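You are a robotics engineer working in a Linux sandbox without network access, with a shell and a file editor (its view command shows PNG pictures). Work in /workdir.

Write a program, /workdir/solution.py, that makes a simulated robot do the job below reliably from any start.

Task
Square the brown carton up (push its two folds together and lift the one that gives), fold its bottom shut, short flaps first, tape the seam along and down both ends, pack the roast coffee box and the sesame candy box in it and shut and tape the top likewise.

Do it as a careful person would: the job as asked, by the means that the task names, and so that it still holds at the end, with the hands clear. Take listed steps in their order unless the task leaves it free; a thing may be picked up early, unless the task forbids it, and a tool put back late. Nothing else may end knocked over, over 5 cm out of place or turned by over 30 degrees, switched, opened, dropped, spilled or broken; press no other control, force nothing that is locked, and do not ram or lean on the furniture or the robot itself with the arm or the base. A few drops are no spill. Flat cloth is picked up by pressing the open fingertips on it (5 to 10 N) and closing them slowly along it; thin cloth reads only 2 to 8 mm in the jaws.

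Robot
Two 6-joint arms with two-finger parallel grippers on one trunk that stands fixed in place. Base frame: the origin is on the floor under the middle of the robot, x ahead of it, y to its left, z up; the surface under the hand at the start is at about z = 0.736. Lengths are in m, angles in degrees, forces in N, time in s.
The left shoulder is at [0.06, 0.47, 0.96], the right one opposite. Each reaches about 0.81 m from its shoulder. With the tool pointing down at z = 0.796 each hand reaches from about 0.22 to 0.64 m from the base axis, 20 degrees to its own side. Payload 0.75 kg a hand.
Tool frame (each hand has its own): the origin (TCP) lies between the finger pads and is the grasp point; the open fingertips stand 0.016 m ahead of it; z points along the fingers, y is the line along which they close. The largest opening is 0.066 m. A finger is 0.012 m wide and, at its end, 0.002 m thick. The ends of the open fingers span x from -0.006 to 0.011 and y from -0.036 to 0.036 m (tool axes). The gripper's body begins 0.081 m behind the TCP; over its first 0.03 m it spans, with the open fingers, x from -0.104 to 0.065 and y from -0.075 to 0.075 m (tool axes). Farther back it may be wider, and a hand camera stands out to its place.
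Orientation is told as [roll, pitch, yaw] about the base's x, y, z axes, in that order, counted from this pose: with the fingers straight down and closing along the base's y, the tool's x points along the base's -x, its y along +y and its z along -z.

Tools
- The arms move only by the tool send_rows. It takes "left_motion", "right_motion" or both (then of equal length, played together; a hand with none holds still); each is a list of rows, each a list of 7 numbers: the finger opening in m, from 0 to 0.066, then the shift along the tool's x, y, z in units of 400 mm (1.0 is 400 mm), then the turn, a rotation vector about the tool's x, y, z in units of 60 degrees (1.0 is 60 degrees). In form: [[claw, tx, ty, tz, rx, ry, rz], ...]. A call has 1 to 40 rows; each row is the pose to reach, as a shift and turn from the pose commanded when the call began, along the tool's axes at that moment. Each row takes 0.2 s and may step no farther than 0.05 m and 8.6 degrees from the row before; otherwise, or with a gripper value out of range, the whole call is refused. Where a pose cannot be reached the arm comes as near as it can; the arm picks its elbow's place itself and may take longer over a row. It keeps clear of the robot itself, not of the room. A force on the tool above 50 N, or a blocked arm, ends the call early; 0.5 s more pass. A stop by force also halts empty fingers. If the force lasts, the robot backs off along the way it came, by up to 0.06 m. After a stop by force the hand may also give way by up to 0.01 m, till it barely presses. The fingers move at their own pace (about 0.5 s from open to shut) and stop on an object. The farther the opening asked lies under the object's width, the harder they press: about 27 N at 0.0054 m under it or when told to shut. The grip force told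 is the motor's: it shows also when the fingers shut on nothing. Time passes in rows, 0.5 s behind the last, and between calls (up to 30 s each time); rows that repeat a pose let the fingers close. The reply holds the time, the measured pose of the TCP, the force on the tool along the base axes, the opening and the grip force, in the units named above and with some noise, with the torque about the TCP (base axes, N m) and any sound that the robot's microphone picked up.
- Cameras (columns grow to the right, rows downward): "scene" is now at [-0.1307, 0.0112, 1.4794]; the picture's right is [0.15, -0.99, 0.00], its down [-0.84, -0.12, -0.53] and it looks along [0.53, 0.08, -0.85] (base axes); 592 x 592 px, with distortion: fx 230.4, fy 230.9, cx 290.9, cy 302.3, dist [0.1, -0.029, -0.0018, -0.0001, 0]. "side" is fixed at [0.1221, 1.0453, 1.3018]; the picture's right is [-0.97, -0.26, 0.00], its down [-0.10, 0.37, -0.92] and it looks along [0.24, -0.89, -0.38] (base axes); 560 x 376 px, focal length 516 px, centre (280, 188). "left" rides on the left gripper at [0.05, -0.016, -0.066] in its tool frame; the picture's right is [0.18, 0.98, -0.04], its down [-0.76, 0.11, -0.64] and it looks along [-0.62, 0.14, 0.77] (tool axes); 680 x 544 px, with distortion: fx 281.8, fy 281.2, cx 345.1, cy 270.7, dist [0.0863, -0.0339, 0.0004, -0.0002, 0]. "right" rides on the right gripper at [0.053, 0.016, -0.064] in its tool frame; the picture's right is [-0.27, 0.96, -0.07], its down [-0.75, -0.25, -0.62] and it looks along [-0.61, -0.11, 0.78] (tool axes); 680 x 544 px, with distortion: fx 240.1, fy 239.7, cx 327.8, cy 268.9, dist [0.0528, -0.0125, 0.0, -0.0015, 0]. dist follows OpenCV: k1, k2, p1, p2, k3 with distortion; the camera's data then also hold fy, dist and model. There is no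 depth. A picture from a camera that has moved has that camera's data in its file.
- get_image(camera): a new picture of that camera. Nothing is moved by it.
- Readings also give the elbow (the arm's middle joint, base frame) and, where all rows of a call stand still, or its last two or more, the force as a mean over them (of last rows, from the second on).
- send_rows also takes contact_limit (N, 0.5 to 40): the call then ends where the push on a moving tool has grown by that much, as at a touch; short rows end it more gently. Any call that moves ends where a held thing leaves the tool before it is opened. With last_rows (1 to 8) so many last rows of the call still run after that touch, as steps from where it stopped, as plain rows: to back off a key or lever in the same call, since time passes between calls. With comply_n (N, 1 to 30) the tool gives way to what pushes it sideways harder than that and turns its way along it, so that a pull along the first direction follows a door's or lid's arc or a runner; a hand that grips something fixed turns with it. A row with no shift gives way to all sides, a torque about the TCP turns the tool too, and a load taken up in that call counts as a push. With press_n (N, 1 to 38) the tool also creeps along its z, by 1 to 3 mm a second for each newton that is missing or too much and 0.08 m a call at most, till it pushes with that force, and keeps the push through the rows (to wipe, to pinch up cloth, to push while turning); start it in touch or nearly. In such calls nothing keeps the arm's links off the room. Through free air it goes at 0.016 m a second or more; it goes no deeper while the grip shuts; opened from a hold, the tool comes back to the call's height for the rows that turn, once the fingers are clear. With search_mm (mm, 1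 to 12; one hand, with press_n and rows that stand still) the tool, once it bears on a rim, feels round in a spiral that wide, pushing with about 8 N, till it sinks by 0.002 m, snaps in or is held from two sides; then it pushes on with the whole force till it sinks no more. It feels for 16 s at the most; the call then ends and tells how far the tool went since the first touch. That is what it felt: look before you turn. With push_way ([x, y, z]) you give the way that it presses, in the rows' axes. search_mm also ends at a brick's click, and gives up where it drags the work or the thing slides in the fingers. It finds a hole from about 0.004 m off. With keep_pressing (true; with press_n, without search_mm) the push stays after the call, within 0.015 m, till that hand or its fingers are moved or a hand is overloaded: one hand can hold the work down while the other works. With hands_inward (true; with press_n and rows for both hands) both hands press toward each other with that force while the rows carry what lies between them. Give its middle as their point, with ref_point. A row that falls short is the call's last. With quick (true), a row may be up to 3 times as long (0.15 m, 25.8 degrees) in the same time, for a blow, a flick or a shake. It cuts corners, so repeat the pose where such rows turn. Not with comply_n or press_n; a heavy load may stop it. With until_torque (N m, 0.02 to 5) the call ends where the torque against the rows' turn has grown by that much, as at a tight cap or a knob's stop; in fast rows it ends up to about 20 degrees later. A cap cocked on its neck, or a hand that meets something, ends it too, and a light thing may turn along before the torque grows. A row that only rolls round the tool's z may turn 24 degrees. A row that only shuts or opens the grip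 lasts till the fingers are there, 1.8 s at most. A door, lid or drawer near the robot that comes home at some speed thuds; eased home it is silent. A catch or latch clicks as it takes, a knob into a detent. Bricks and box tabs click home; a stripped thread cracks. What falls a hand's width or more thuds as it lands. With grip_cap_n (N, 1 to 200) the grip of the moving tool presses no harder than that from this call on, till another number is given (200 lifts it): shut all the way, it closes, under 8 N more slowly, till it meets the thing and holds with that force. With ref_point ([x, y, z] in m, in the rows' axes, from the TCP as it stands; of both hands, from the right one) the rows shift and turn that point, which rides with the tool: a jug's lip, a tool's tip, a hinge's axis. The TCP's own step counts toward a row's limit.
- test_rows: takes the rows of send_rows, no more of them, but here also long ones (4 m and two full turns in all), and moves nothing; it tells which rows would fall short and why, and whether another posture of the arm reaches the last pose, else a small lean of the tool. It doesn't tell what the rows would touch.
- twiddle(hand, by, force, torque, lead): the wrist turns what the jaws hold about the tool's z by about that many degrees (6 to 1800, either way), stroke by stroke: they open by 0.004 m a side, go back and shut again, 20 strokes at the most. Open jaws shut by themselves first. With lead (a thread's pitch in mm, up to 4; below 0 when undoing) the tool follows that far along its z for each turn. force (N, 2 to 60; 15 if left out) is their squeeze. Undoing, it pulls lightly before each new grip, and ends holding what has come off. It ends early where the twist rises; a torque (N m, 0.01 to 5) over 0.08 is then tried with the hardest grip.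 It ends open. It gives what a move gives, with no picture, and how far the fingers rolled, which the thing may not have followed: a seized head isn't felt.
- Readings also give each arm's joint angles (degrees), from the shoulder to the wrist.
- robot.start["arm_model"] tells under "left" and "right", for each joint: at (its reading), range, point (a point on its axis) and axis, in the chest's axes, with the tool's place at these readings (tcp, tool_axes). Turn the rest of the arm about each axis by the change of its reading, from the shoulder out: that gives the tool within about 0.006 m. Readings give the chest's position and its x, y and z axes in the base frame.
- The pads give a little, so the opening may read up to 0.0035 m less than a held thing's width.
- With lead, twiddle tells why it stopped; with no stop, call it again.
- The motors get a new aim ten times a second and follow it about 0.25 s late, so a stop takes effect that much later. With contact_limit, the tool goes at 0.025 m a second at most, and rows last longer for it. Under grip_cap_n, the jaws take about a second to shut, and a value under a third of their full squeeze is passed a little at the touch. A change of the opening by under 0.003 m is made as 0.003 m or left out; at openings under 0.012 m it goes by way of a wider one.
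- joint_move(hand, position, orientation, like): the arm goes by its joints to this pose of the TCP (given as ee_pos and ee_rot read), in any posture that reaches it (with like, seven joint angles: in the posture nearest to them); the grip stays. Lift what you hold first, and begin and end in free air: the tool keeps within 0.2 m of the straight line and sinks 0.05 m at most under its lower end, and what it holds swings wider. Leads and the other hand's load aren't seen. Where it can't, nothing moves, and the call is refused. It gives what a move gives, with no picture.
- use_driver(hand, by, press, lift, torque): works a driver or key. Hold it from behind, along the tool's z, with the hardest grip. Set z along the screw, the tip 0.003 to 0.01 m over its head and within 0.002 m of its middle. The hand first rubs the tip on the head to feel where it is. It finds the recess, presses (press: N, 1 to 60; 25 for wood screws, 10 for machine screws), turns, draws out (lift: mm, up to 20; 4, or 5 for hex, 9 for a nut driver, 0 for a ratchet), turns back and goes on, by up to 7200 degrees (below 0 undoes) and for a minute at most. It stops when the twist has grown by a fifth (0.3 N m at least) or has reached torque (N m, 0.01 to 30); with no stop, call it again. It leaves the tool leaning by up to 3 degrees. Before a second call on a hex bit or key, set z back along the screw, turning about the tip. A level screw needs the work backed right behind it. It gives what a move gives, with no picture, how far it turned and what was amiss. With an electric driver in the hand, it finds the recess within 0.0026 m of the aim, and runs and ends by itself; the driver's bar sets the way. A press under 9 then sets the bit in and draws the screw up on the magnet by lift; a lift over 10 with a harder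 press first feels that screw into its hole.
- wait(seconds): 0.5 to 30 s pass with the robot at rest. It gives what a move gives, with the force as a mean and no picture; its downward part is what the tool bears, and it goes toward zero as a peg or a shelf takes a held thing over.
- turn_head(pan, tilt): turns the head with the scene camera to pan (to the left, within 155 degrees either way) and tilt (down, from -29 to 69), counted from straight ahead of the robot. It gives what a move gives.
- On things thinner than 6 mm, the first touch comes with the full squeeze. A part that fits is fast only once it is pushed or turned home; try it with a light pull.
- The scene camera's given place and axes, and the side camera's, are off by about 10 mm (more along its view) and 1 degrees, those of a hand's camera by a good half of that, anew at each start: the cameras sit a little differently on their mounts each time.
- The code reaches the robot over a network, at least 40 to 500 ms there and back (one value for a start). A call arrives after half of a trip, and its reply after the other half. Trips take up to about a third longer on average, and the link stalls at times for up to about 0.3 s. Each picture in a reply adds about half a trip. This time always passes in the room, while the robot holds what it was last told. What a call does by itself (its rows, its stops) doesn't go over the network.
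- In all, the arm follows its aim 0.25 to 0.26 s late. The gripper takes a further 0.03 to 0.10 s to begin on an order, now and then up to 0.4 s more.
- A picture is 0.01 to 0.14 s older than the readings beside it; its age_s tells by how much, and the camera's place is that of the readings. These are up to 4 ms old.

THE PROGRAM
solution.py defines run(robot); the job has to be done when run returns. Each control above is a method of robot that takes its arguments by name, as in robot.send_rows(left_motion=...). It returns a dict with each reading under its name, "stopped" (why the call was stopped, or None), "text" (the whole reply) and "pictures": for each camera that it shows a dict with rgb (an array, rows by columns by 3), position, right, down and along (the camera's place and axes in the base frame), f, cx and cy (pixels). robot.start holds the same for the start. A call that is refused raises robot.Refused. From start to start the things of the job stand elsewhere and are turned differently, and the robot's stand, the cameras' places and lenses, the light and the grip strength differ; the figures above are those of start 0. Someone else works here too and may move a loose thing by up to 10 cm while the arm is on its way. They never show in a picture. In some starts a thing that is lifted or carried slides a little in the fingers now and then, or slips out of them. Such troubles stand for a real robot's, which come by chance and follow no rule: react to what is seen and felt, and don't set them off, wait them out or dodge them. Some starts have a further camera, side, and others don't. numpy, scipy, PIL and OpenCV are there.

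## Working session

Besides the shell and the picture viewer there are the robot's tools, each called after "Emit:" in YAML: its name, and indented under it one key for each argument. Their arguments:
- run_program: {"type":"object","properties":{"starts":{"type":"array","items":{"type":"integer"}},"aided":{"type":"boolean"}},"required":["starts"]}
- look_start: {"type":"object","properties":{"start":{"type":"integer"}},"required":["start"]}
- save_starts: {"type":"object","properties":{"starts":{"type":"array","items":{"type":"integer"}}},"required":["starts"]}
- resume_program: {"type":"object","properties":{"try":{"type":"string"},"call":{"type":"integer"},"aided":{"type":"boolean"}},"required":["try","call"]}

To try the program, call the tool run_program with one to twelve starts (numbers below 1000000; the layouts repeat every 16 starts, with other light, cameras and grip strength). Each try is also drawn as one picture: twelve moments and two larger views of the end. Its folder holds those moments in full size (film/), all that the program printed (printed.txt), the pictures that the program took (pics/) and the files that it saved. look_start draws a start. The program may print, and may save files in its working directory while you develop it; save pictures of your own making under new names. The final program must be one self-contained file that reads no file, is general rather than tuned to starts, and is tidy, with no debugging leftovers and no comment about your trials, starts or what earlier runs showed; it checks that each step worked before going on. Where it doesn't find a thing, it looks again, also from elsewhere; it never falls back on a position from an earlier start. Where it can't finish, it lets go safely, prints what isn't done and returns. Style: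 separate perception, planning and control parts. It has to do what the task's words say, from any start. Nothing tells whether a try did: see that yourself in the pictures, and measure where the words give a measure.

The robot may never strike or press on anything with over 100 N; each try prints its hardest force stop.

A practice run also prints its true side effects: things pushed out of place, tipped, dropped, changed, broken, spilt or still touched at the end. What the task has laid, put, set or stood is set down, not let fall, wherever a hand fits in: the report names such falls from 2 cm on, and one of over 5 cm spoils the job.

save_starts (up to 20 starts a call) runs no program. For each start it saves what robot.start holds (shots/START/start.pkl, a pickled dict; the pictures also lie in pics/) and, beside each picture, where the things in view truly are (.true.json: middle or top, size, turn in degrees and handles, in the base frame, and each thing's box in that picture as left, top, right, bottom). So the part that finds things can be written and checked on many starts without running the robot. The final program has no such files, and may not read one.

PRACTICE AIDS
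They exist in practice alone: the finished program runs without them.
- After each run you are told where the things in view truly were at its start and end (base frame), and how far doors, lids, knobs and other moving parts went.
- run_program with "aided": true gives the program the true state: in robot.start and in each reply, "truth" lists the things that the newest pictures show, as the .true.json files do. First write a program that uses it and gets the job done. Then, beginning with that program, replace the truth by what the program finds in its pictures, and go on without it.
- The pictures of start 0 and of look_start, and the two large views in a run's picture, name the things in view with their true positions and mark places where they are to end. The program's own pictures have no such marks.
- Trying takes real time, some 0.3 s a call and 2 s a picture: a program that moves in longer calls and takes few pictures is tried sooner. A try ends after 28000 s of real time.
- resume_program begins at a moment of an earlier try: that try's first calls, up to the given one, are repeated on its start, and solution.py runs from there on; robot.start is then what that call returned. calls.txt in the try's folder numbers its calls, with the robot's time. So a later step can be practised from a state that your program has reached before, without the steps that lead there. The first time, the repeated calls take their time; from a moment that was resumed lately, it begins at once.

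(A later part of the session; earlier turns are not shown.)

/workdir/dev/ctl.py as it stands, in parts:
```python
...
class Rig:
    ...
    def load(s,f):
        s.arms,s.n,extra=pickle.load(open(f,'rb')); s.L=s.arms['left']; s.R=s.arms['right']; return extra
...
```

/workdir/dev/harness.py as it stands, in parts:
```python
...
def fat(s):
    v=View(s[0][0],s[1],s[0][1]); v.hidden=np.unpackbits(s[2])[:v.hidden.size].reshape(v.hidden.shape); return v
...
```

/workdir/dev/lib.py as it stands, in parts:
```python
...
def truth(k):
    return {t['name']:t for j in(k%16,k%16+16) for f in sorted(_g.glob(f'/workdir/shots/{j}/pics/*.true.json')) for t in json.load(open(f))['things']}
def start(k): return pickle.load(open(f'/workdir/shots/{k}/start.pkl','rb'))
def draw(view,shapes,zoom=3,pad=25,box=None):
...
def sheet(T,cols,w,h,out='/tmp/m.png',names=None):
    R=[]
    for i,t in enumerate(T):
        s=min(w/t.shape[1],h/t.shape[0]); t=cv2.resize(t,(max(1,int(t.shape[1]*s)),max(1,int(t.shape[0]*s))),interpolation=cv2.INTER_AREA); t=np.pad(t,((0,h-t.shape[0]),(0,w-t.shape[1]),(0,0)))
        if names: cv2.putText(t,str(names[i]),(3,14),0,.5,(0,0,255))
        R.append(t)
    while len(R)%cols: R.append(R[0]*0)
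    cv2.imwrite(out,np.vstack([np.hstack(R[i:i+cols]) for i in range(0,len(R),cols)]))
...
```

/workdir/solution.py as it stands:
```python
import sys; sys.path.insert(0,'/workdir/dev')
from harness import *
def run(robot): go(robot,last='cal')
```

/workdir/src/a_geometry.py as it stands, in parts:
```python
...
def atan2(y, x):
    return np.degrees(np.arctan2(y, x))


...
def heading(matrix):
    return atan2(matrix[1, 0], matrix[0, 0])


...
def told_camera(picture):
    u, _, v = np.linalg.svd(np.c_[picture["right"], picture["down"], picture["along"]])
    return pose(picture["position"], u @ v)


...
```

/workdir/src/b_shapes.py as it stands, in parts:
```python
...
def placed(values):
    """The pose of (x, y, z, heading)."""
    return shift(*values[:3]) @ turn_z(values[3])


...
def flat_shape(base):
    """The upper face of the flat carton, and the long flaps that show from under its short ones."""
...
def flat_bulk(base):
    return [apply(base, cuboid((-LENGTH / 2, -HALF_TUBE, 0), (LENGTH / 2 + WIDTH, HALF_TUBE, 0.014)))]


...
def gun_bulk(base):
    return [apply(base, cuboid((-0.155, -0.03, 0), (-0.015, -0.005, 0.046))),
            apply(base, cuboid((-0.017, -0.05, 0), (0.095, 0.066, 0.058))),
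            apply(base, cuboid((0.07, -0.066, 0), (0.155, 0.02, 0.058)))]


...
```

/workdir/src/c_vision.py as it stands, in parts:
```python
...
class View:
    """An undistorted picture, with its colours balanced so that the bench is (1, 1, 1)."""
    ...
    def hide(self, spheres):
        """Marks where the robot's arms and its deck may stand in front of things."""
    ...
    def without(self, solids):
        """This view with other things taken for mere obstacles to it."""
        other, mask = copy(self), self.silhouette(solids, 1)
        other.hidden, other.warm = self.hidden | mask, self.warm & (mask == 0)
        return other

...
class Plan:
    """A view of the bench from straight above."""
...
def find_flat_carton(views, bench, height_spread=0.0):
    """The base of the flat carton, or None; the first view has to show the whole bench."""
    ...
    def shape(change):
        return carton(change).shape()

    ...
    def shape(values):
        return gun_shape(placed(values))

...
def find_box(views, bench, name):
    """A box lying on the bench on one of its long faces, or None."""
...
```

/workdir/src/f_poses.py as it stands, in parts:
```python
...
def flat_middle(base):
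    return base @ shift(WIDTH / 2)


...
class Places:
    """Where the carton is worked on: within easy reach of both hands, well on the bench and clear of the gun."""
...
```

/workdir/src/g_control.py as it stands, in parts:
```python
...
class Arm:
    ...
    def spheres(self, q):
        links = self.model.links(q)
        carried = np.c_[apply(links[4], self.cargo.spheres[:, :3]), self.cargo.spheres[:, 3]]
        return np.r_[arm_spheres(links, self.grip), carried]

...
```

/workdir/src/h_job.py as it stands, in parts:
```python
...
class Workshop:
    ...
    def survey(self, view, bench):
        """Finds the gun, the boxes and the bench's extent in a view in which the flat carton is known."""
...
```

```bash
cd /workdir && cat src/a_*.py; cat dev/harness.py dev/mk.sh dev/lg.sh dev/ed.py
```

```text
import re
from contextlib import suppress
from copy import copy
from dataclasses import dataclass, replace
from itertools import product, takewhile

import cv2
import numpy as np
from scipy.ndimage import gaussian_filter1d, map_coordinates
from scipy.optimize import least_squares
from scipy.spatial.transform import Rotation

# ----------------------------------------------------------------------------
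# Geometry: poses are 4x4 matrices, lengths in metres, angles in degrees
# ----------------------------------------------------------------------------

X, Y, Z = np.eye(3)
HANDS = ("left", "right")
TOOL_DOWN = np.diag([-1.0, 1.0, -1.0])


def sin(angle):
    return np.sin(np.radians(angle))


def cos(angle):
    return np.cos(np.radians(angle))


def atan2(y, x):
    return np.degrees(np.arctan2(y, x))


def acos(value):
    return np.degrees(np.arccos(np.clip(value, -1.0, 1.0)))


def wrap(angle, period=360.0):
    return (angle + period / 2) % period - period / 2


def norm(vector):
    return np.linalg.norm(vector, axis=-1)


def unit(vector):
    vector = np.asarray(vector, float)
    return vector / np.maximum(norm(vector)[..., None], 1e-12)


def pose(position=(0, 0, 0), axes=np.eye(3)):
    matrix = np.eye(4)
    matrix[:3, :3] = axes
    matrix[:3, 3] = position
    return matrix


def shift(x=0.0, y=0.0, z=0.0):
    return pose((x, y, z))


def turn_x(angle):
    c, s = cos(angle), sin(angle)
    return np.array([[1, 0, 0, 0], [0, c, -s, 0], [0, s, c, 0], [0, 0, 0, 1.0]])


def turn_y(angle):
    c, s = cos(angle), sin(angle)
    return np.array([[c, 0, s, 0], [0, 1, 0, 0], [-s, 0, c, 0], [0, 0, 0, 1.0]])


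def turn_z(angle):
    c, s = cos(angle), sin(angle)
    return np.array([[c, -s, 0, 0], [s, c, 0, 0], [0, 0, 1, 0], [0, 0, 0, 1.0]])


def twist(values):
    """The pose of a shift (first three values) and a rotation vector (last three)."""
    return pose(values[:3], cv2.Rodrigues(np.radians(np.asarray(values[3:6], float)))[0])


def inverse(matrix):
    axes = matrix[:3, :3].T
    return pose(-axes @ matrix[:3, 3], axes)


def apply(matrix, points):
    return np.asarray(points, float) @ matrix[:3, :3].T + matrix[:3, 3]


def frame(position, z, x=None, y=None):
    """The pose with this z axis whose x (or y) axis is nearest to the given one."""
    z = unit(z)
    if x is None:
        x = unit(np.cross(y, z))
    y = unit(np.cross(z, x))
    return pose(position, np.c_[np.cross(y, z), y, z])


def rotation_between(a, b):
    """The rotation vector, in world axes, that turns pose a into pose b."""
    return Rotation.from_matrix(b[:3, :3] @ a[:3, :3].T).as_rotvec(degrees=True)


def blend(a, b, share):
    axes = twist(np.r_[0, 0, 0, rotation_between(a, b) * share])[:3, :3] @ a[:3, :3]
    return pose(a[:3, 3] + share * (b[:3, 3] - a[:3, 3]), axes)


def heading(matrix):
    return atan2(matrix[1, 0], matrix[0, 0])


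def read_pose(position, angles):
    return pose(position, Rotation.from_euler("xyz", angles, degrees=True).as_matrix() @ TOOL_DOWN)


def told_angles(matrix):
    return Rotation.from_matrix(matrix[:3, :3] @ TOOL_DOWN).as_euler("xyz", degrees=True)


def told_camera(picture):
    u, _, v = np.linalg.svd(np.c_[picture["right"], picture["down"], picture["along"]])
    return pose(picture["position"], u @ v)


class Failure(Exception):
    """A step of the job could not be done."""


class Stopped(Failure):
    """The robot ended a move early."""


# ----------------------------------------------------------------------------
# Arm model
# ----------------------------------------------------------------------------

class Kinematics:
    """Six-joint arm with a spherical wrist and a camera, with the link lengths that the robot tells."""

    FLANGE = pose(axes=[[0, 0, 1], [0, 1, 0], [-1, 0, 0]])

    def __init__(self, hand, start):
        model = start["arm_model"][hand]
        points = np.array(model["point"])
        self.sign = np.sign(model["axis"][0][2])
        self.shoulder = points[1] + np.round(start["chest position"], 3)
        self.limits = np.delete(np.array(model["range"]), 2, axis=0)
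        upper = points[3] - points[1]
        self.upper = norm(upper)
        self.crank = atan2(upper @ np.cross(model["axis"][1], Z), upper[2]) - model["at"][1]
        self.fore = norm(points[5] - points[3])
        self.hand = norm(model["tcp"] - points[5])
        self.mount = inverse(read_pose(start[hand + "_ee_pos"], start[hand + "_ee_rot"])) @ told_camera(start["pictures"][hand])
        self.trunk, self.offsets = np.eye(4), np.zeros(6)

    def corrected(self, trunk, offsets, mount_error):
        other = copy(self)
        other.trunk, other.offsets, other.mount = trunk, offsets, self.mount @ twist(mount_error)
        return other

    def links(self, q):
        """Frames at the shoulder, the elbow, the wrist (before and after its bend) and the tool."""
        q = q + self.offsets
        shoulder = self.trunk @ pose(self.shoulder) @ turn_z(self.sign * q[0]) @ turn_y(q[1] + self.crank - 90)
        elbow = shoulder @ shift(self.upper) @ turn_y(q[2] - self.crank)
        wrist = elbow @ shift(self.fore) @ turn_x(self.sign * q[3])
        bent = wrist @ turn_y(q[4])
        return shoulder, elbow, wrist, bent, bent @ shift(self.hand) @ turn_x(self.sign * q[5]) @ self.FLANGE

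    def tool(self, q):
        return self.links(q)[4]

    def camera(self, q):
        return self.tool(q) @ self.mount

    def margin(self, q):
        """How far the joints are from the ends of their ranges."""
        return min((q - self.limits[:, 0]).min(), (self.limits[:, 1] - q).min())

    def postures(self, tool):
        """Both sets of joint angles for a tool pose, whatever their ranges; none if it is too far."""
        tool = inverse(self.trunk) @ tool
        wrist = tool[:3, 3] - tool[:3, 2] * self.hand - self.shoulder
        span = norm(wrist)
        if span > self.upper + self.fore - 0.002:
            return []
        waist = atan2(wrist[1], wrist[0])
        lift = acos((self.upper ** 2 + span ** 2 - self.fore ** 2) / (2 * self.upper * span))
        knee = acos((self.upper ** 2 + self.fore ** 2 - span ** 2) / (2 * self.upper * self.fore))
        shoulder = 90 - atan2(wrist[2], norm(wrist[:2])) - lift - self.crank
        elbow = 180 - knee + self.crank
        m = (turn_z(waist) @ turn_y(shoulder + elbow - 90)).T @ tool @ self.FLANGE.T
        roll, bend, spin = atan2(m[1, 0], -m[2, 0]), acos(m[0, 0]), atan2(m[0, 1], m[0, 2])
        return [wrap(np.array([self.sign * waist, shoulder, elbow, self.sign * (roll + flip),
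                               bend * cos(flip), self.sign * (spin + flip)]) - self.offsets) for flip in (0, 180)]

    def nearest(self, tool, near):
        return min(self.postures(tool), key=lambda q: np.abs(wrap(q - near)).sum(), default=None)

    def solve(self, tool, near):
        """The joint angles for a tool pose that follow on from given ones, or None."""
        q = self.nearest(tool, near)
        return q if q is not None and self.margin(q) > 1 and np.abs(q - near).max() < 180 else None

    def joint_axes(self, links):
        shoulder, elbow, wrist, bent, _ = links
        axes = np.array([self.sign * Z, shoulder[:3, 1], shoulder[:3, 1],
                         self.sign * elbow[:3, 0], wrist[:3, 1], self.sign * bent[:3, 0]])
        return axes, np.array([link[:3, 3] for link in (shoulder, shoulder, elbow, wrist, wrist, wrist)])

    def jacobian(self, q):
        links = self.links(q)
        axes, origins = self.joint_axes(links)
        return np.c_[np.cross(axes, links[4][:3, 3] - origins), axes].T

    def weight_torques(self, q):
        links = self.links(q)
        axes, origins = self.joint_axes(links)
        torques = np.zeros(6)
        for joints, mass, middle in ((2, 0.79, apply(links[0], (0.227, 0, 0))),
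                                     (3, 0.73, apply(links[1], (0.187, 0, 0))),
                                     (5, 0.72, apply(links[4], (-0.008, 0, -0.1)))):
            lever = np.cross(middle - origins[:joints], -9.81 * mass * Z)
            torques[:joints] += (lever * axes[:joints]).sum(axis=1)
        return torques
"""dev harness: runs Job steps with logging, pickles state at step boundaries"""
from lib import *
import lib,os,re,traceback
K=int(re.search(r'start(\d+)',os.getcwd()).group(1)) if 'start' in os.getcwd() else 0
G=dict(n=0,A=None,truth={},t=0,seen=0,reply=None); LOG=None
def log(*a,show=False):
    s=' '.join(str(x) for x in a); LOG.write(s+'\n'); LOG.flush()
    if show: print(s)
def where():
    return '<'.join(f'{f.name}:{f.lineno}' for f in [f for f in traceback.extract_stack() if '_job' in f.filename and f.name not in('<lambda>','attempt')][::-1][:3])
class Proxy:
    def __init__(s,robot): s.r=robot; s.start=robot.start; s.Refused=robot.Refused
    def __getattr__(s,name):
        def f(**k):
            try: r=getattr(s.r,name)(**k)
            except s.r.Refused as e: G['n']+=REFUSED_COUNTS; log('REFUSED',name,where(),e,show=True); raise
            G['n']+=1; G['t']=r.get('time_s',G['t'])
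            if name=='get_image':
                if k['camera']=='scene': G['truth']={}
                G['truth'].update({t['name']:t for t in r.get('truth') or []})
            else: G['reply']=r
            if r.get('stopped') or 'out of reach' in r['text']: log('STOP',G['n'],where(),' '.join(l for l in r['text'].split('\n') if not re.match('time_s|chest|head|(left|right)_(ee|ft|gr|el|fi)',l))[:700],show=True)
            if r.get('heard'): log('  heard',G['n'],r['heard'])
            return r
        return f
REFUSED_COUNTS=0
def mine(p): return apply(G['A'],p) if G['A'] is not None else np.array(p)
def align(base):
    T=G['truth']; t=T.get('brown carton')
    if not t: return
    c=np.array(t['centre'])-0.002*Z; yaw=t['yaw']; w=T.get('brown carton back wall')
    if w: d=np.array(w['pivot'])-c; yaw=atan2(d[1],d[0])
    G['A']=base@inverse(placed((*c,yaw))); log('align',(base[:3,3]-c)*1e3,round(heading(G['A']),2))
def mm(v): return np.round(np.asarray(v)*1e3).astype(int)
def angles(): return ' '.join(''.join(w[0] for w in n.split()[2:])+f"={t['now']:.0f}" for n,t in sorted(G['truth'].items()) if 'now' in t)
def true_roller():
    J=G['J']; t=G['truth'].get('red tape gun')
    if not t or J.gun_grip is None: return ''
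    r=J.right.pose@inverse(J.gun_grip); a,b=apply(r,(0,0,.029)),apply(r,(-.094,-.017,.029)); A,B=mine(t['centre']),mine(t['handles'][0])
    R=Rotation.align_vectors([A-B],[a-b])[0].as_matrix()
    return 'true'+str(mm(apply(inverse(J.carton.rim),A+R@(apply(r,ROLLER)-a))))
def compare(J,kind,r,a):
    T=G['truth']; dy=heading(G['A']) if G['A'] is not None else 0
    if kind=='see_flat':
        t=T.get('brown carton'); return [flat_shape(r)],f'{r[:3,3]} {heading(r):.1f}'+(f" err {mm(r[:3,3]+.002*Z-mine(t['centre']))} {wrap(heading(r)-t['yaw']-dy):.1f}" if t else '')
    if kind=='see_box':
        t=T.get(r.name); return [r.shape()],f'{r.name[:6]} {r.base[:3,3]} {heading(r.base):.0f}'+(f" err {mm(r.base[:3,3]+r.size[2]/2*Z-mine(t['centre']))} {wrap(heading(r.base)-t['yaw']-dy,180):.1f} size {mm(r.size-t['size'])}" if t else '')
    if kind in('see_gun','see_held_gun'):
        if kind=='see_held_gun': r=J.right.pose@inverse(J.gun_grip)
        t=T.get('red tape gun'); s=f'{r[:3,3]} {heading(r):.0f}' if kind=='see_gun' else f'in hand {mm((J.gun_grip-GUN_GRIP)[:3,3])} {rotation_between(GUN_GRIP,J.gun_grip).round(1)}'
        return [gun_shape(r)],s+(f" err {mm(apply(r,(0,0,.029))-mine(t['centre']))} handle {mm(apply(r,(-.094,-.017,.029))-mine(t['handles'][0]))}" if t else '')
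    S=r.shape(); C=np.array([s.mean(0) for s in S]); E=[]
    for n,t in T.items():
        if n.startswith('brown') and 'centre' in t and (n.endswith('wall') or n=='brown carton'): d=C[::3]-mine(t['centre']); E.append(str(mm(d[norm(d).argmin()])))
    return [S],f'{r.middle[:3,3]} h{heading(r.middle):.1f} tilt{acos(abs(r.middle[2,2])):.0f} c{r.corner:.0f} {np.round(r.upper).astype(int)} err {"".join(E)} | {angles()}'
def hook():
    look=Sight.look
    def look2(s,*a): G['views']=v=look(s,*a); return v
    Sight.look=look2
    def wrap_see(cls,kind):
        f=getattr(cls,kind)
        def g(J,*a,**k):
            LAST.clear(); t0=time.process_time(); r=None
            try: r=f(J,*a,**k); shapes,s=compare(J,kind,r,a); return r
            except Failure as e:
                shapes,s=compare(J,kind,a[0],a) if kind=='see_carton' else ([],''); s=f'FAILED ({e}) guess '+s; raise
            finally:
                if 's' in locals():
                    log(f"{G['n']} {kind} [{where()}] {s} sup {[round(x.support,2) for x in LAST]} {time.process_time()-t0:.1f}s",show=SHOW)
                    sheet([draw(v,shapes,3 if i==0 else 1,60) for i,v in enumerate(G['views'])],len(G['views']),520,460,f"v{G['n']:03d}_{kind[4:]}.png")
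                    pickle.dump(dict(views=[slim(v) for v in G['views']],things=J.things(dict(see_box=a and a[0],see_gun='gun',see_held_gun='gun').get(kind,'carton')),args=[x for x in a if not isinstance(x,Arm)],k=k,bench=J.room.bench,truth=G['truth'],A=G['A'],result=r,tools=[x.pose for x in J.rig.arms]),open(f"v{G['n']:03d}_{kind[4:]}.pkl",'wb'))
        setattr(cls,kind,g)
    for kind in('see_flat','see_carton','see_box','see_gun','see_held_gun'): wrap_see(Job if kind in Job.__dict__ else Workshop,kind)
    play=Rig.play
    def play2(R,tracks,**o):
        try: play(R,tracks,**o)
        finally:
            r=G['reply']; log(f"  {G['n']} {G['t']:.0f}s [{where()}]",' | '.join(f"{a.name[0]} {mm(a.pose[:3,3])} lag{mm(a.lag)} F{np.round(r[a.name+'_ft_force']).astype(int)} g{a.gap*1e3:.1f}"+(f" nose{mm(apply(inverse(G['J'].carton.rim)@a.pose,a.cargo.nose))}" if a.cargo.weight>3 else '') for a in tracks))
        if any(w in where() for w in WATCH): R.picture('scene'); t=G['truth'].get('brown carton'); log('     ',t and (mm(mine(t['centre'])),t['yaw'],t['tilt']),angles(),true_roller())
    Rig.play=play2
    init=View.__init__
    def init2(v,p,c,w=None): v.src=(p,w); init(v,p,c,w)
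    View.__init__=init2
def slim(v): return (v.src,v.camera,np.packbits(v.hidden))
def fat(s):
    v=View(s[0][0],s[1],s[0][1]); v.hidden=np.unpackbits(s[2])[:v.hidden.size].reshape(v.hidden.shape); return v
SHOW=False; WATCH=[]
def go(robot,resume=None,last=None,watch=(),show=False,extra=None):
    global LOG,SHOW
    LOG=open('log.txt','w'); SHOW=show; WATCH[:]=watch; hook(); P=Proxy(robot); done=None
    if resume:
        J,g,done=pickle.load(open(f'/workdir/runs/{resume}.pkl','rb')); G.update(g); J.rig.robot=P
        log('resumed dq',[np.abs(np.delete(robot.start[a.name+'_joint angles'],2)-a.q).max() for a in J.rig.arms] if 'left_ee_pos' in robot.start else '',show=True)
    else:
        J=Job(P); G['truth']={t['name']:t for t in robot.start.get('truth') or []}
    G['J']=J; steps=J.steps(); names=[n for n,_ in steps]
    for n,f in steps[names.index(done)+1 if done else 0:] if last!=done or not done else []:
        log('==',n)
        try: f()
        except Exception as e:
            log('FAIL',n,repr(e),G['n'],traceback.format_exc() if not isinstance(e,Failure) else [f.lineno for f in traceback.extract_tb(e.__traceback__) if '_job' in f.filename],show=True); return
        if G['A'] is None: align(J.flat)
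        J.rig.wait(0.5); J.rig.robot=None; pickle.dump((J,{k:G[k] for k in('n','A','t')},n),open(f'{n}.pkl','wb')); J.rig.robot=P
        log(f"done {n}: call {G['n']} t={G['t']:.0f}",show=True)
        if n==last: break
    if extra: extra(J)
#!/bin/bash
# usage: mk.sh "resume='056_start1/cal',last='room'"
cat > /workdir/solution.py <<EOT
import sys; sys.path.insert(0,'/workdir/dev')
from harness import *
def run(robot): go(robot,$1)
EOT
#!/bin/bash
# compact log: lg.sh run[_startS] [from] [to] ; drops flaps of the lower end
f=$(ls -d /workdir/runs/$1 /workdir/runs/$1_* 2>/dev/null | head -1)/log.txt
grep -v "\[swing" $f | sed -n "/${2:-.}/,/${3:-NEVER}/p" | sed -E "s/ [a-z]${D:-t}f=-?[0-9]+//g; s/ (bw|rw)=-?[0-9]+//g; s/array//; s/<[a-z_]+:[0-9]+<[a-z_]+:/<</; s/\[ +/[/g; s/ +/ /g; s/fold_//g; s/_flaps//g" | awk '{ if ($0 ~ /^ (\(\(|None)/) printf " ;%s", $0; else printf "\n%s", $0 } END {print ""}' | cut -c1-260
import glob
def sub(a,b,n=1):
    fs=[f for f in sorted(glob.glob('/workdir/src/[a-z]_*.py')) if a in open(f).read()]; c=sum(open(f).read().count(a) for f in fs)
    assert c and (n==0 or c==n),(c,a)
    for f in fs: s=open(f).read(); open(f,'w').write(s.replace(a,b))
def func(name,text):
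    """replace a whole def/class by name"""
    import re
    hits=[]
    for f in sorted(glob.glob('/workdir/src/[a-z]_*.py')):
        L=open(f).read().split('\n')
        hits+=[(f,i) for i,l in enumerate(L) if re.match(r'\s*(def|class) '+name+r'\b',l) and len(l)-len(l.lstrip())<=4]
    assert len(hits)==1,(name,hits)
    f,i=hits[0]; L=open(f).read().split('\n'); ind=len(L[i])-len(L[i].lstrip()); j=i+1
    while j<len(L) and (not L[j].strip() or len(L[j])-len(L[j].lstrip())>ind): j+=1
    if text:
        while not L[j-1].strip(): j-=1
    open(f,'w').write('\n'.join(L[:i]+(text.strip('\n').split('\n') if text else [])+L[j:]))
```

```bash
cd /workdir/dev && cat lib.py | head -60; cat dry2.py; python3 - <<'EOF'
from lib import *
for k in range(16):
    T=truth(k); t=T['brown carton']; c=np.array(t['centre']); yaw=t['yaw']; w=T.get('brown carton back wall')
    if w: d=np.array(w['pivot'])-c; yaw=atan2(d[1],d[0])
    m=flat_middle(placed((*c,yaw)))
    print(k,m[:2,3].round(3),round(yaw),'gun',np.round(T['red tape gun']['centre'][:2],2),T['red tape gun']['yaw'],[ (n[:7],np.round(x['centre'][:2],2).tolist()) for n,x in T.items() if not n.startswith(('brown','red t')) and 'centre' in x and ('leaf' in n or 'box' in n)])
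EOF
```

```text
"""loads src/* into one namespace, with true file names in tracebacks"""
import glob as _g,pickle,json,sys,time
for _f in sorted(_g.glob('/workdir/src/[a-z]_*.py')): exec(compile(open(_f).read(),_f,'exec'))
np.set_printoptions(precision=3,suppress=True,linewidth=200)
def truth(k):
    return {t['name']:t for j in(k%16,k%16+16) for f in sorted(_g.glob(f'/workdir/shots/{j}/pics/*.true.json')) for t in json.load(open(f))['things']}
def start(k): return pickle.load(open(f'/workdir/shots/{k}/start.pkl','rb'))
def draw(view,shapes,zoom=3,pad=25,box=None):
    im=cv2.resize((view.rgb[...,::-1]*170).clip(0,255).astype(np.uint8),None,fx=zoom,fy=zoom,interpolation=cv2.INTER_CUBIC); A=[]
    for solids in shapes:
        m,n=view.outline(solids); P=view.project(marked_points(solids,m)); A.append(P); e=view.edges(solids,2.5)
        for p in P: cv2.circle(im,tuple(((p+.5)*zoom).astype(int).tolist()),1,(255,0,0),-1)
        for p in e.pixels: cv2.circle(im,tuple(((p+.5)*zoom).astype(int).tolist()),1,(0,255,0),-1)
    A=np.vstack(A+[np.zeros((0,2))])
    if box is None and not len(A): return im
    x0,y0,x1,y1=(np.array(box if box is not None else np.r_[A.min(0)-pad,A.max(0)+pad]).clip(0)*zoom).astype(int); return im[y0:y1,x0:x1]
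def sheet(T,cols,w,h,out='/tmp/m.png',names=None):
    R=[]
    for i,t in enumerate(T):
        s=min(w/t.shape[1],h/t.shape[0]); t=cv2.resize(t,(max(1,int(t.shape[1]*s)),max(1,int(t.shape[0]*s))),interpolation=cv2.INTER_AREA); t=np.pad(t,((0,h-t.shape[0]),(0,w-t.shape[1]),(0,0)))
        if names: cv2.putText(t,str(names[i]),(3,14),0,.5,(0,0,255))
        R.append(t)
    while len(R)%cols: R.append(R[0]*0)
    cv2.imwrite(out,np.vstack([np.hstack(R[i:i+cols]) for i in range(0,len(R),cols)]))
_fit=fit; LAST=[]
def fit(*a,**k):
    r=_fit(*a,**k); LAST.append(r); return r
def old(run,name):
    p=pickle.load(open(f'/workdir/runs/{run:03d}_start1/shot_{name}.pkl','rb')); v=View(p,told_camera(p)); v.hide(np.zeros((0,4))); v.truth={t['name']:t for t in p['truth']}; return v
"""kinematic dry run with ideal perception"""
from lib import *
import lib,traceback
class Bot:
    class Refused(Exception): pass
def dry(k,place=None,quiet=False,gun=None,first='make room',last=None):
    t=truth(k); Bot.start=s=start(k); J=Job(Bot); R=J.rig; zt=t['roast coffee box']['foot_top_z'][0]; st=dict(rows=0,calls=0,step='',w={})
    def warn(kind,val):
        f=[f for f in traceback.extract_stack() if 'h_job' in f.filename]; key=(st['step'],kind,f[0].lineno if f[0].name!='<lambda>' else f[1].lineno); st['w'][key]=min(val,st['w'].get(key,9))
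    def send(orders,**o):
        st['calls']+=1; st['rows']+=max(map(len,orders.values()))
        for rows in zip(*orders.values()):
            for a,(T,g) in zip(orders,rows):
                if norm((T-a.sent)[:3,3])>.05 or norm(rotation_between(T,a.sent))>8.6: warn('step',0)
                a.sent=T; a.grip=g; q=a.told.nearest(T,a.__dict__.get('cq',a.q))
                if q is None or a.told.margin(q)<0: warn('reach'+a.name[0],0); continue
                a.cq=q; S=arm_spheres(a.told.links(q),g)[:-7]; d=(cuboid_distances(S[:,:3],[Room.DECK])-S[:,3]).min()
                if d<0: warn('deck'+a.name[0],d)
        for a in orders: a.q=a.aim_q; a.gap=a.grip or (J.boxes[st['box']].size[1] if o.get('grip_cap_n') and not J.held_box else a.gap if J.held_box else .022 if 'gun' in st['step'] or 'gun' in ''.join(f.name for f in traceback.extract_stack()) else .002)
        A,B=(a.spheres(a.q) for a in R.arms); d=(norm(A[:,None,:3]-B[:,:3])-A[:,3:]-B[:,3]).min()
        if d<-.012: warn('arms',d)
        if J.room:
          for a in orders:
            S=a.spheres(a.q); d=(cuboid_distances(S[8:30,:3],J.things('carton')+[Room.DECK-9])-S[8:30,3]).min()
            if d<-.002 and st['step'][:3] not in('gun','bac'): warn('thing'+a.name[0],d)
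    R.send=send; R.wait=lambda s:None
    def see_box(n,*a): st['box']=n; return J.boxes[n]
    def see_carton(g,sp,*a,resting=True): J.flat=None; J.carton=g.resting(zt) if resting else g; return J.carton
    J.see_flat=lambda *a:J.flat; J.see_box=see_box; J.see_gun=lambda *a:J.gun; J.see_carton=see_carton; J.see_held_gun=lambda:None; J.check_seal=lambda:None; R.listen=lambda:'rip snap'
    drag=J.drag
    def dr(h,a,b): drag(h,a,b); J.flat=b
    J.drag=dr
    p=s['pictures']['scene']; v=View(p,told_camera(p)); v.hide(np.vstack([a.spheres(a.q) for a in R.arms])); J.flat=find_flat_carton([v],zt); J.survey(v,zt)
    if gun is not None: J.gun=placed((*gun[:2],zt,gun[2]))
    J.survey=lambda *a:None; J.sight.look=lambda:[v]; R.play({a:[(PARKED,OPEN,np.zeros(3))] for a in R.arms})

    t0=time.time(); res='ok'; rows={}
    for n,f in J.steps()[1:]:
        st['step']=n; r0=st['rows']
        try: f()
        except Failure as e: res=f'FAIL {n} {e} {[f.lineno for f in traceback.extract_tb(e.__traceback__) if "h_job" in f.filename]}'; break
        rows[n]=st['rows']-r0
        if n==last: break
    print(k,J.places.sealing[0,3],J.places.opening[1,3],res,f"{st['calls']}c {st['rows']}r {time.time()-t0:.0f}s",' '.join(f'{a}:{b}@{c}={v*1e3:.0f}' for (a,b,c),v in st['w'].items()),flush=True); return J,rows
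if __name__=='__main__':
    for k in sys.argv[1:]: J,rows=dry(int(k))
0 [ 0.395 -0.188] -113 gun [ 0.42 -0.53] -29.0 [('roast c', [0.58, 0.08]), ('sesame ', [0.37, 0.08]), ('carton ', [0.73, -0.26])]
1 [ 0.331 -0.08 ] -109 gun [ 0.49 -0.41] 14.0 [('roast c', [0.57, 0.08]), ('sesame ', [0.4, 0.2]), ('carton ', [0.76, -0.11])]Traceback (most recent call last):
  File "<stdin>", line 3, in <module>
KeyError: 'brown carton'
```

```bash
cd /workdir/dev && python3 - <<'EOF'
from lib import *
import matplotlib
EOF
python3 - <<'EOF'
from lib import *
L={}
T_=[]
for k in range(16):
    T=truth(k); s=start(k); zt=T['roast coffee box']['foot_top_z'][0]
    class Bot: start=s
    J=Job(Bot); R=J.rig
    p=s['pictures']['scene']; v=View(p,told_camera(p)); v.hide(np.vstack([a.spheres(a.q) for a in R.arms])); J.flat=find_flat_carton([v],zt); J.survey(v,zt)
    m=flat_middle(J.flat); print(k,m[:2,3].round(3),round(heading(m)),'gun',J.gun[:2,3].round(2),round(heading(J.gun)))
    im=np.zeros(Plan.GRID[0].shape+(3,),np.uint8); im[J.room.inside>0]=200; im[J.room.clear<0]=(255,0,0); im[Plan.GRID[0]<.18]=80
    def poly(S,c):
        for so in S: cv2.fillConvexPoly(im,cv2.convexHull(((so[:,:2]-Plan.GRID[:,0,0])/Plan.CELL)[:,::-1].astype(np.int32).copy()),c)
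    poly(flat_bulk(J.flat),(60,120,180)); poly(flat_shape(J.flat)[:1],(30,60,120)); poly(gun_bulk(J.gun),(0,0,255)); [poly(b.shape(),(0,200,200)) for b in J.boxes.values()]
    P=Places(J.room,R.right.model,J.gun); so=flat_bulk(P.opening)[0]; cv2.polylines(im,[cv2.convexHull(((so[:,:2]-Plan.GRID[:,0,0])/Plan.CELL)[:,::-1].astype(np.int32).copy())],True,(0,160,0))
    T_.append(im[::-1,::-1].copy())
sheet(T_,4,400,210,'/tmp/m.png',list(range(16)))
print(flat_middle(P.opening)[:2,3])
EOF
```

```text
0 [ 0.397 -0.181] -113 gun [ 0.42 -0.52] -29
1 [ 0.33  -0.077] -109 gun [ 0.49 -0.4 ] 14
2 [ 0.402 -0.212] -87 gun [ 0.52 -0.47] 14
3 [ 0.502 -0.053] -100 gun [ 0.56 -0.4 ] -26
4 [ 0.513 -0.202] -100 gun [ 0.45 -0.44] -39
5 [ 0.395 -0.154] -125 gun [ 0.42 -0.44] -4
6 [ 0.476 -0.242] -107 gun [ 0.52 -0.54] -1
7 [ 0.415 -0.238] -79 gun [ 0.48 -0.57] -39
8 [ 0.329 -0.226] -108 gun [ 0.34 -0.54] 4
9 [ 0.427 -0.138] -29 gun [ 0.46 -0.5 ] 57
10 [ 0.357 -0.058] -93 gun [ 0.55 -0.47] -25
11 [ 0.501 -0.242] -79 gun [ 0.51 -0.51] -24
12 [ 0.512 -0.206] 176 gun [ 0.46 -0.61] -34
13 [ 0.445 -0.08 ] -82 gun [ 0.44 -0.45] 42
14 [ 0.309 -0.209] -96 gun [ 0.41 -0.57] -2
15 [ 0.378 -0.118] -84 gun [ 0.5  -0.45] 61
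[ 0.389 -0.034]Traceback (most recent call last):
  File "<stdin>", line 2, in <module>
ModuleNotFoundError: No module named 'matplotlib'
```

View /tmp/m.png

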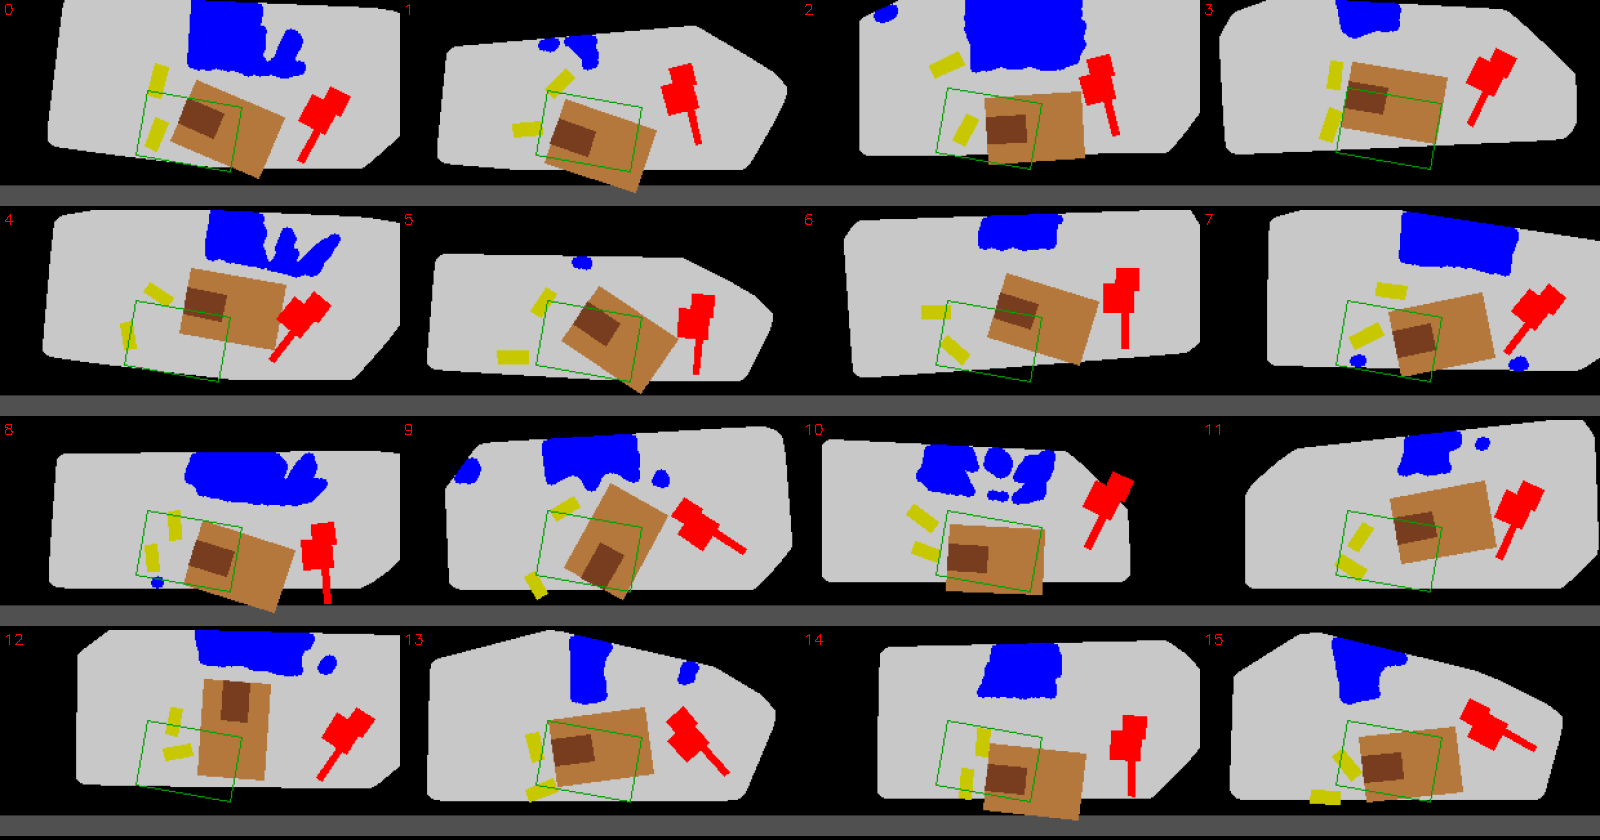

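```bash
cd /workdir && ls runs | tail -8; for r in 072 073; do cat runs/${r}_*/solution.py | head -40; cut -c1-220 runs/${r}_*/printed.txt | head -40; done
```

```text
070_start1
071_start0
071_start3
071_start4
071_start8
072_start4
073_start4
074_start8
import sys; sys.path.insert(0,'/workdir/dev')
from harness import *
def extra(J):
    R=J.rig; a=J.right
    def pos(): R.picture('scene'); t=G['truth']['brown carton']; return placed((*(mine(t['centre'])-.002*Z),t['yaw']+heading(G['A'])))
    first=True
    for i,(lx,ly,N,gap) in enumerate(((19,0,3,OPEN),(0,0,3,OPEN),(-10,0,3,OPEN),(-19,0,3,OPEN),(10,0,3,OPEN),(30,0,3,OPEN),(0,15,3,OPEN),(0,30,3,OPEN),(-19,15,3,OPEN),(19,0,10,OPEN),(0,0,10,OPEN),(-19,0,10,OPEN))):
        b=pos(); m=flat_middle(b)[:3,3]; out=unit((a.model.shoulder-m)*(1,1,0))
        d=unit((np.array([.41,-.03,0])-m)*(1,1,0))*0.05
        T=frame(m+(flat_top(.075)+.001)*Z,-sin(lx)*out-cos(lx)*Z,x=out)@turn_x(ly)@shift(-.0025,-(gap/2 if ly else 0),-TIP)
        if first: J.travel(a,raised(T,.04),T,grip=gap); first=False
        R.move(a.to(raised(T,.02),T)); R.move(a.to(push=-N*Z)); p0=a.pose[:3,3]
        R.move(a.to(shift(*d)@T,push=-N*Z+0.4*N*unit(d)),speed=.05); p1=a.pose[:3,3]; lag=a.lag
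        R.move(a.to(push=0)); R.move(a.to(raised(a.aim,.03)))
        print(lx,ly,N,'hand',round(norm(p1-p0)*1e3),'carton',round((flat_middle(pos())[:3,3]-m)@unit(d)*1e3),'lag',mm(lag))
def run(robot): go(robot,resume='071_start4/room',last='room',extra=extra)
resumed dq [np.float64(0.0), np.float64(0.0)]
19 0 3 hand 40 carton 5 lag [-9  6 -3]
0 0 3 hand 50 carton 2 lag [ 0 -1 -2]
-10 0 3 hand 47 carton 20 lag [-2  3 -2]
Traceback (most recent call last):
  File "solution.py", line 16, in run
    def run(robot): go(robot,resume='071_start4/room',last='room',extra=extra)
                    ~~^^^^^^^^^^^^^^^^^^^^^^^^^^^^^^^^^^^^^^^^^^^^^^^^^^^^^^^^
  File "/workdir/dev/harness.py", line 106, in go
    if extra: extra(J)
              ~~~~~^^^
  File "solution.py", line 12, in extra
    R.move(a.to(raised(T,.02),T)); R.move(a.to(push=-N*Z)); p0=a.pose[:3,3]
    ~~~~~~^^^^^^^^^^^^^^^^^^^^^^^
  File "/workdir/src/g_control.py", line 218, in move
    raise Failure(f"the {arm.name} hand cannot reach {way[-1][:3, 3].round(2)}")
lib.Failure: the right hand cannot reach [ 0.51 -0.19  0.77]
import sys; sys.path.insert(0,'/workdir/dev')
from harness import *
def extra(J):
    R=J.rig; a=J.right
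    def pos(): R.picture('scene'); t=G['truth']['brown carton']; return placed((*(mine(t['centre'])-.002*Z),t['yaw']+heading(G['A'])))
    first=True
    for i,(lx,ly,N,gap) in enumerate(((19,0,10,OPEN),(19,20,10,OPEN),(0,15,10,OPEN),(0,0,10,OPEN),(-10,0,10,OPEN),(0,30,10,OPEN),(-19,0,10,OPEN),(10,0,10,OPEN),(30,0,10,OPEN),(19,-20,10,OPEN),(0,-15,10,OPEN),(-10,15,10,OPEN),(0,0,10,0),(19,0,20,OPEN),(0,0,20,OPEN),(0,15,20,OPEN),(0,15,4,OPEN))):
      try:
        b=pos(); m=flat_middle(b)[:3,3]; out=unit((a.model.shoulder-m)*(1,1,0))
        d=unit((np.array([.39,-.1,0])-m)*(1,1,0))*0.05
        T=frame(m+(flat_top(.075)+.001)*Z,-sin(lx)*out-cos(lx)*Z,x=out)@turn_x(ly)@shift(-.0025,-(gap/2*np.sign(ly)),-TIP)
        if first: J.travel(a,raised(T,.04),T,grip=gap); first=False
        R.move(a.to(raised(T,.02),T,grip=gap)); R.move(a.to(push=-N*Z)); p0=a.pose[:3,3]
        R.move(a.to(shift(*d)@T,push=-N*Z+0.4*N*unit(d)),speed=.05); p1=a.pose[:3,3]; lag=a.lag
        R.move(a.to(push=0)); R.move(a.to(raised(a.aim,.03)))
        print(lx,ly,N,gap,'hand',round(norm(p1-p0)*1e3),'carton',round((flat_middle(pos())[:3,3]-m)@unit(d)*1e3),'lag',round(lag@unit(d)*1e3))
      except Failure as e: print(lx,ly,e)
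def run(robot): go(robot,resume='071_start4/room',last='room',extra=extra)
resumed dq [np.float64(0.0), np.float64(0.0)]
19 0 10 0.066 hand 43 carton 6 lag 6
19 20 10 0.066 hand 50 carton 18 lag 2
0 15 10 0.066 hand 52 carton 18 lag -1
0 0 10 0.066 hand 49 carton 29 lag 0
-10 0 10 0.066 hand 52 carton 26 lag -2
0 30 10 0.066 hand 46 carton 17 lag 3
-19 0 10 0.066 hand 54 carton 30 lag -3
10 0 10 0.066 hand 48 carton 30 lag 2
30 0 10 0.066 hand 44 carton 10 lag 6
19 -20 10 0.066 hand 45 carton 4 lag 6
0 -15 10 0.066 hand 51 carton 8 lag 0
-10 15 10 0.066 hand 45 carton 17 lag 4
0 0 10 0 hand 49 carton 12 lag 4
19 0 20 0.066 hand 52 carton 33 lag 0
0 0 20 0.066 hand 51 carton 34 lag 4
0 15 20 0.066 hand 49 carton 14 lag 0
0 15 4 0.066 hand 51 carton 14 lag 1
```

```bash
cd /workdir
cut -c1-600 runs/074_start8/printed.txt | head; cd dev; python3 - <<'EOF'
from harness import *
d=pickle.load(open('/workdir/runs/071_start3/v086_box.pkl','rb'))
V=[fat(s).without(d['things']) for s in d['views']]
b=find_box(V,d['bench'],d['args'][0]); print(b.size,d['truth'][b.name]['size'],[round(x.support,2) for x in LAST])
sheet([draw(v,[b.shape()],4 if i==0 else 2,40) for i,v in enumerate(V)],2,600,500)
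EOF
```

```text
STOP 49 swing:92<calibrate:130 left_joint angles: [-14.7, -14.9, 0.0, 94.7, 0.1, 89.6, 0.1] right_joint angles: [-42.0, -53.6, 0.0, 155.7, 36.4, 89.3, -105.9] right hand out of reach, approached as far as the arm can: row 11 (row 11: the arm would meet the robot's body; short by 0.008 m and 4.0 degrees) right joints allow a turn about the tool's z of: [130.0, 0.0]
FAIL cal Stopped('a pose was out of reach') 50 [130, 92]
[0.104 0.047 0.038] [0.117, 0.053, 0.043] [0.62, 0.66]
```

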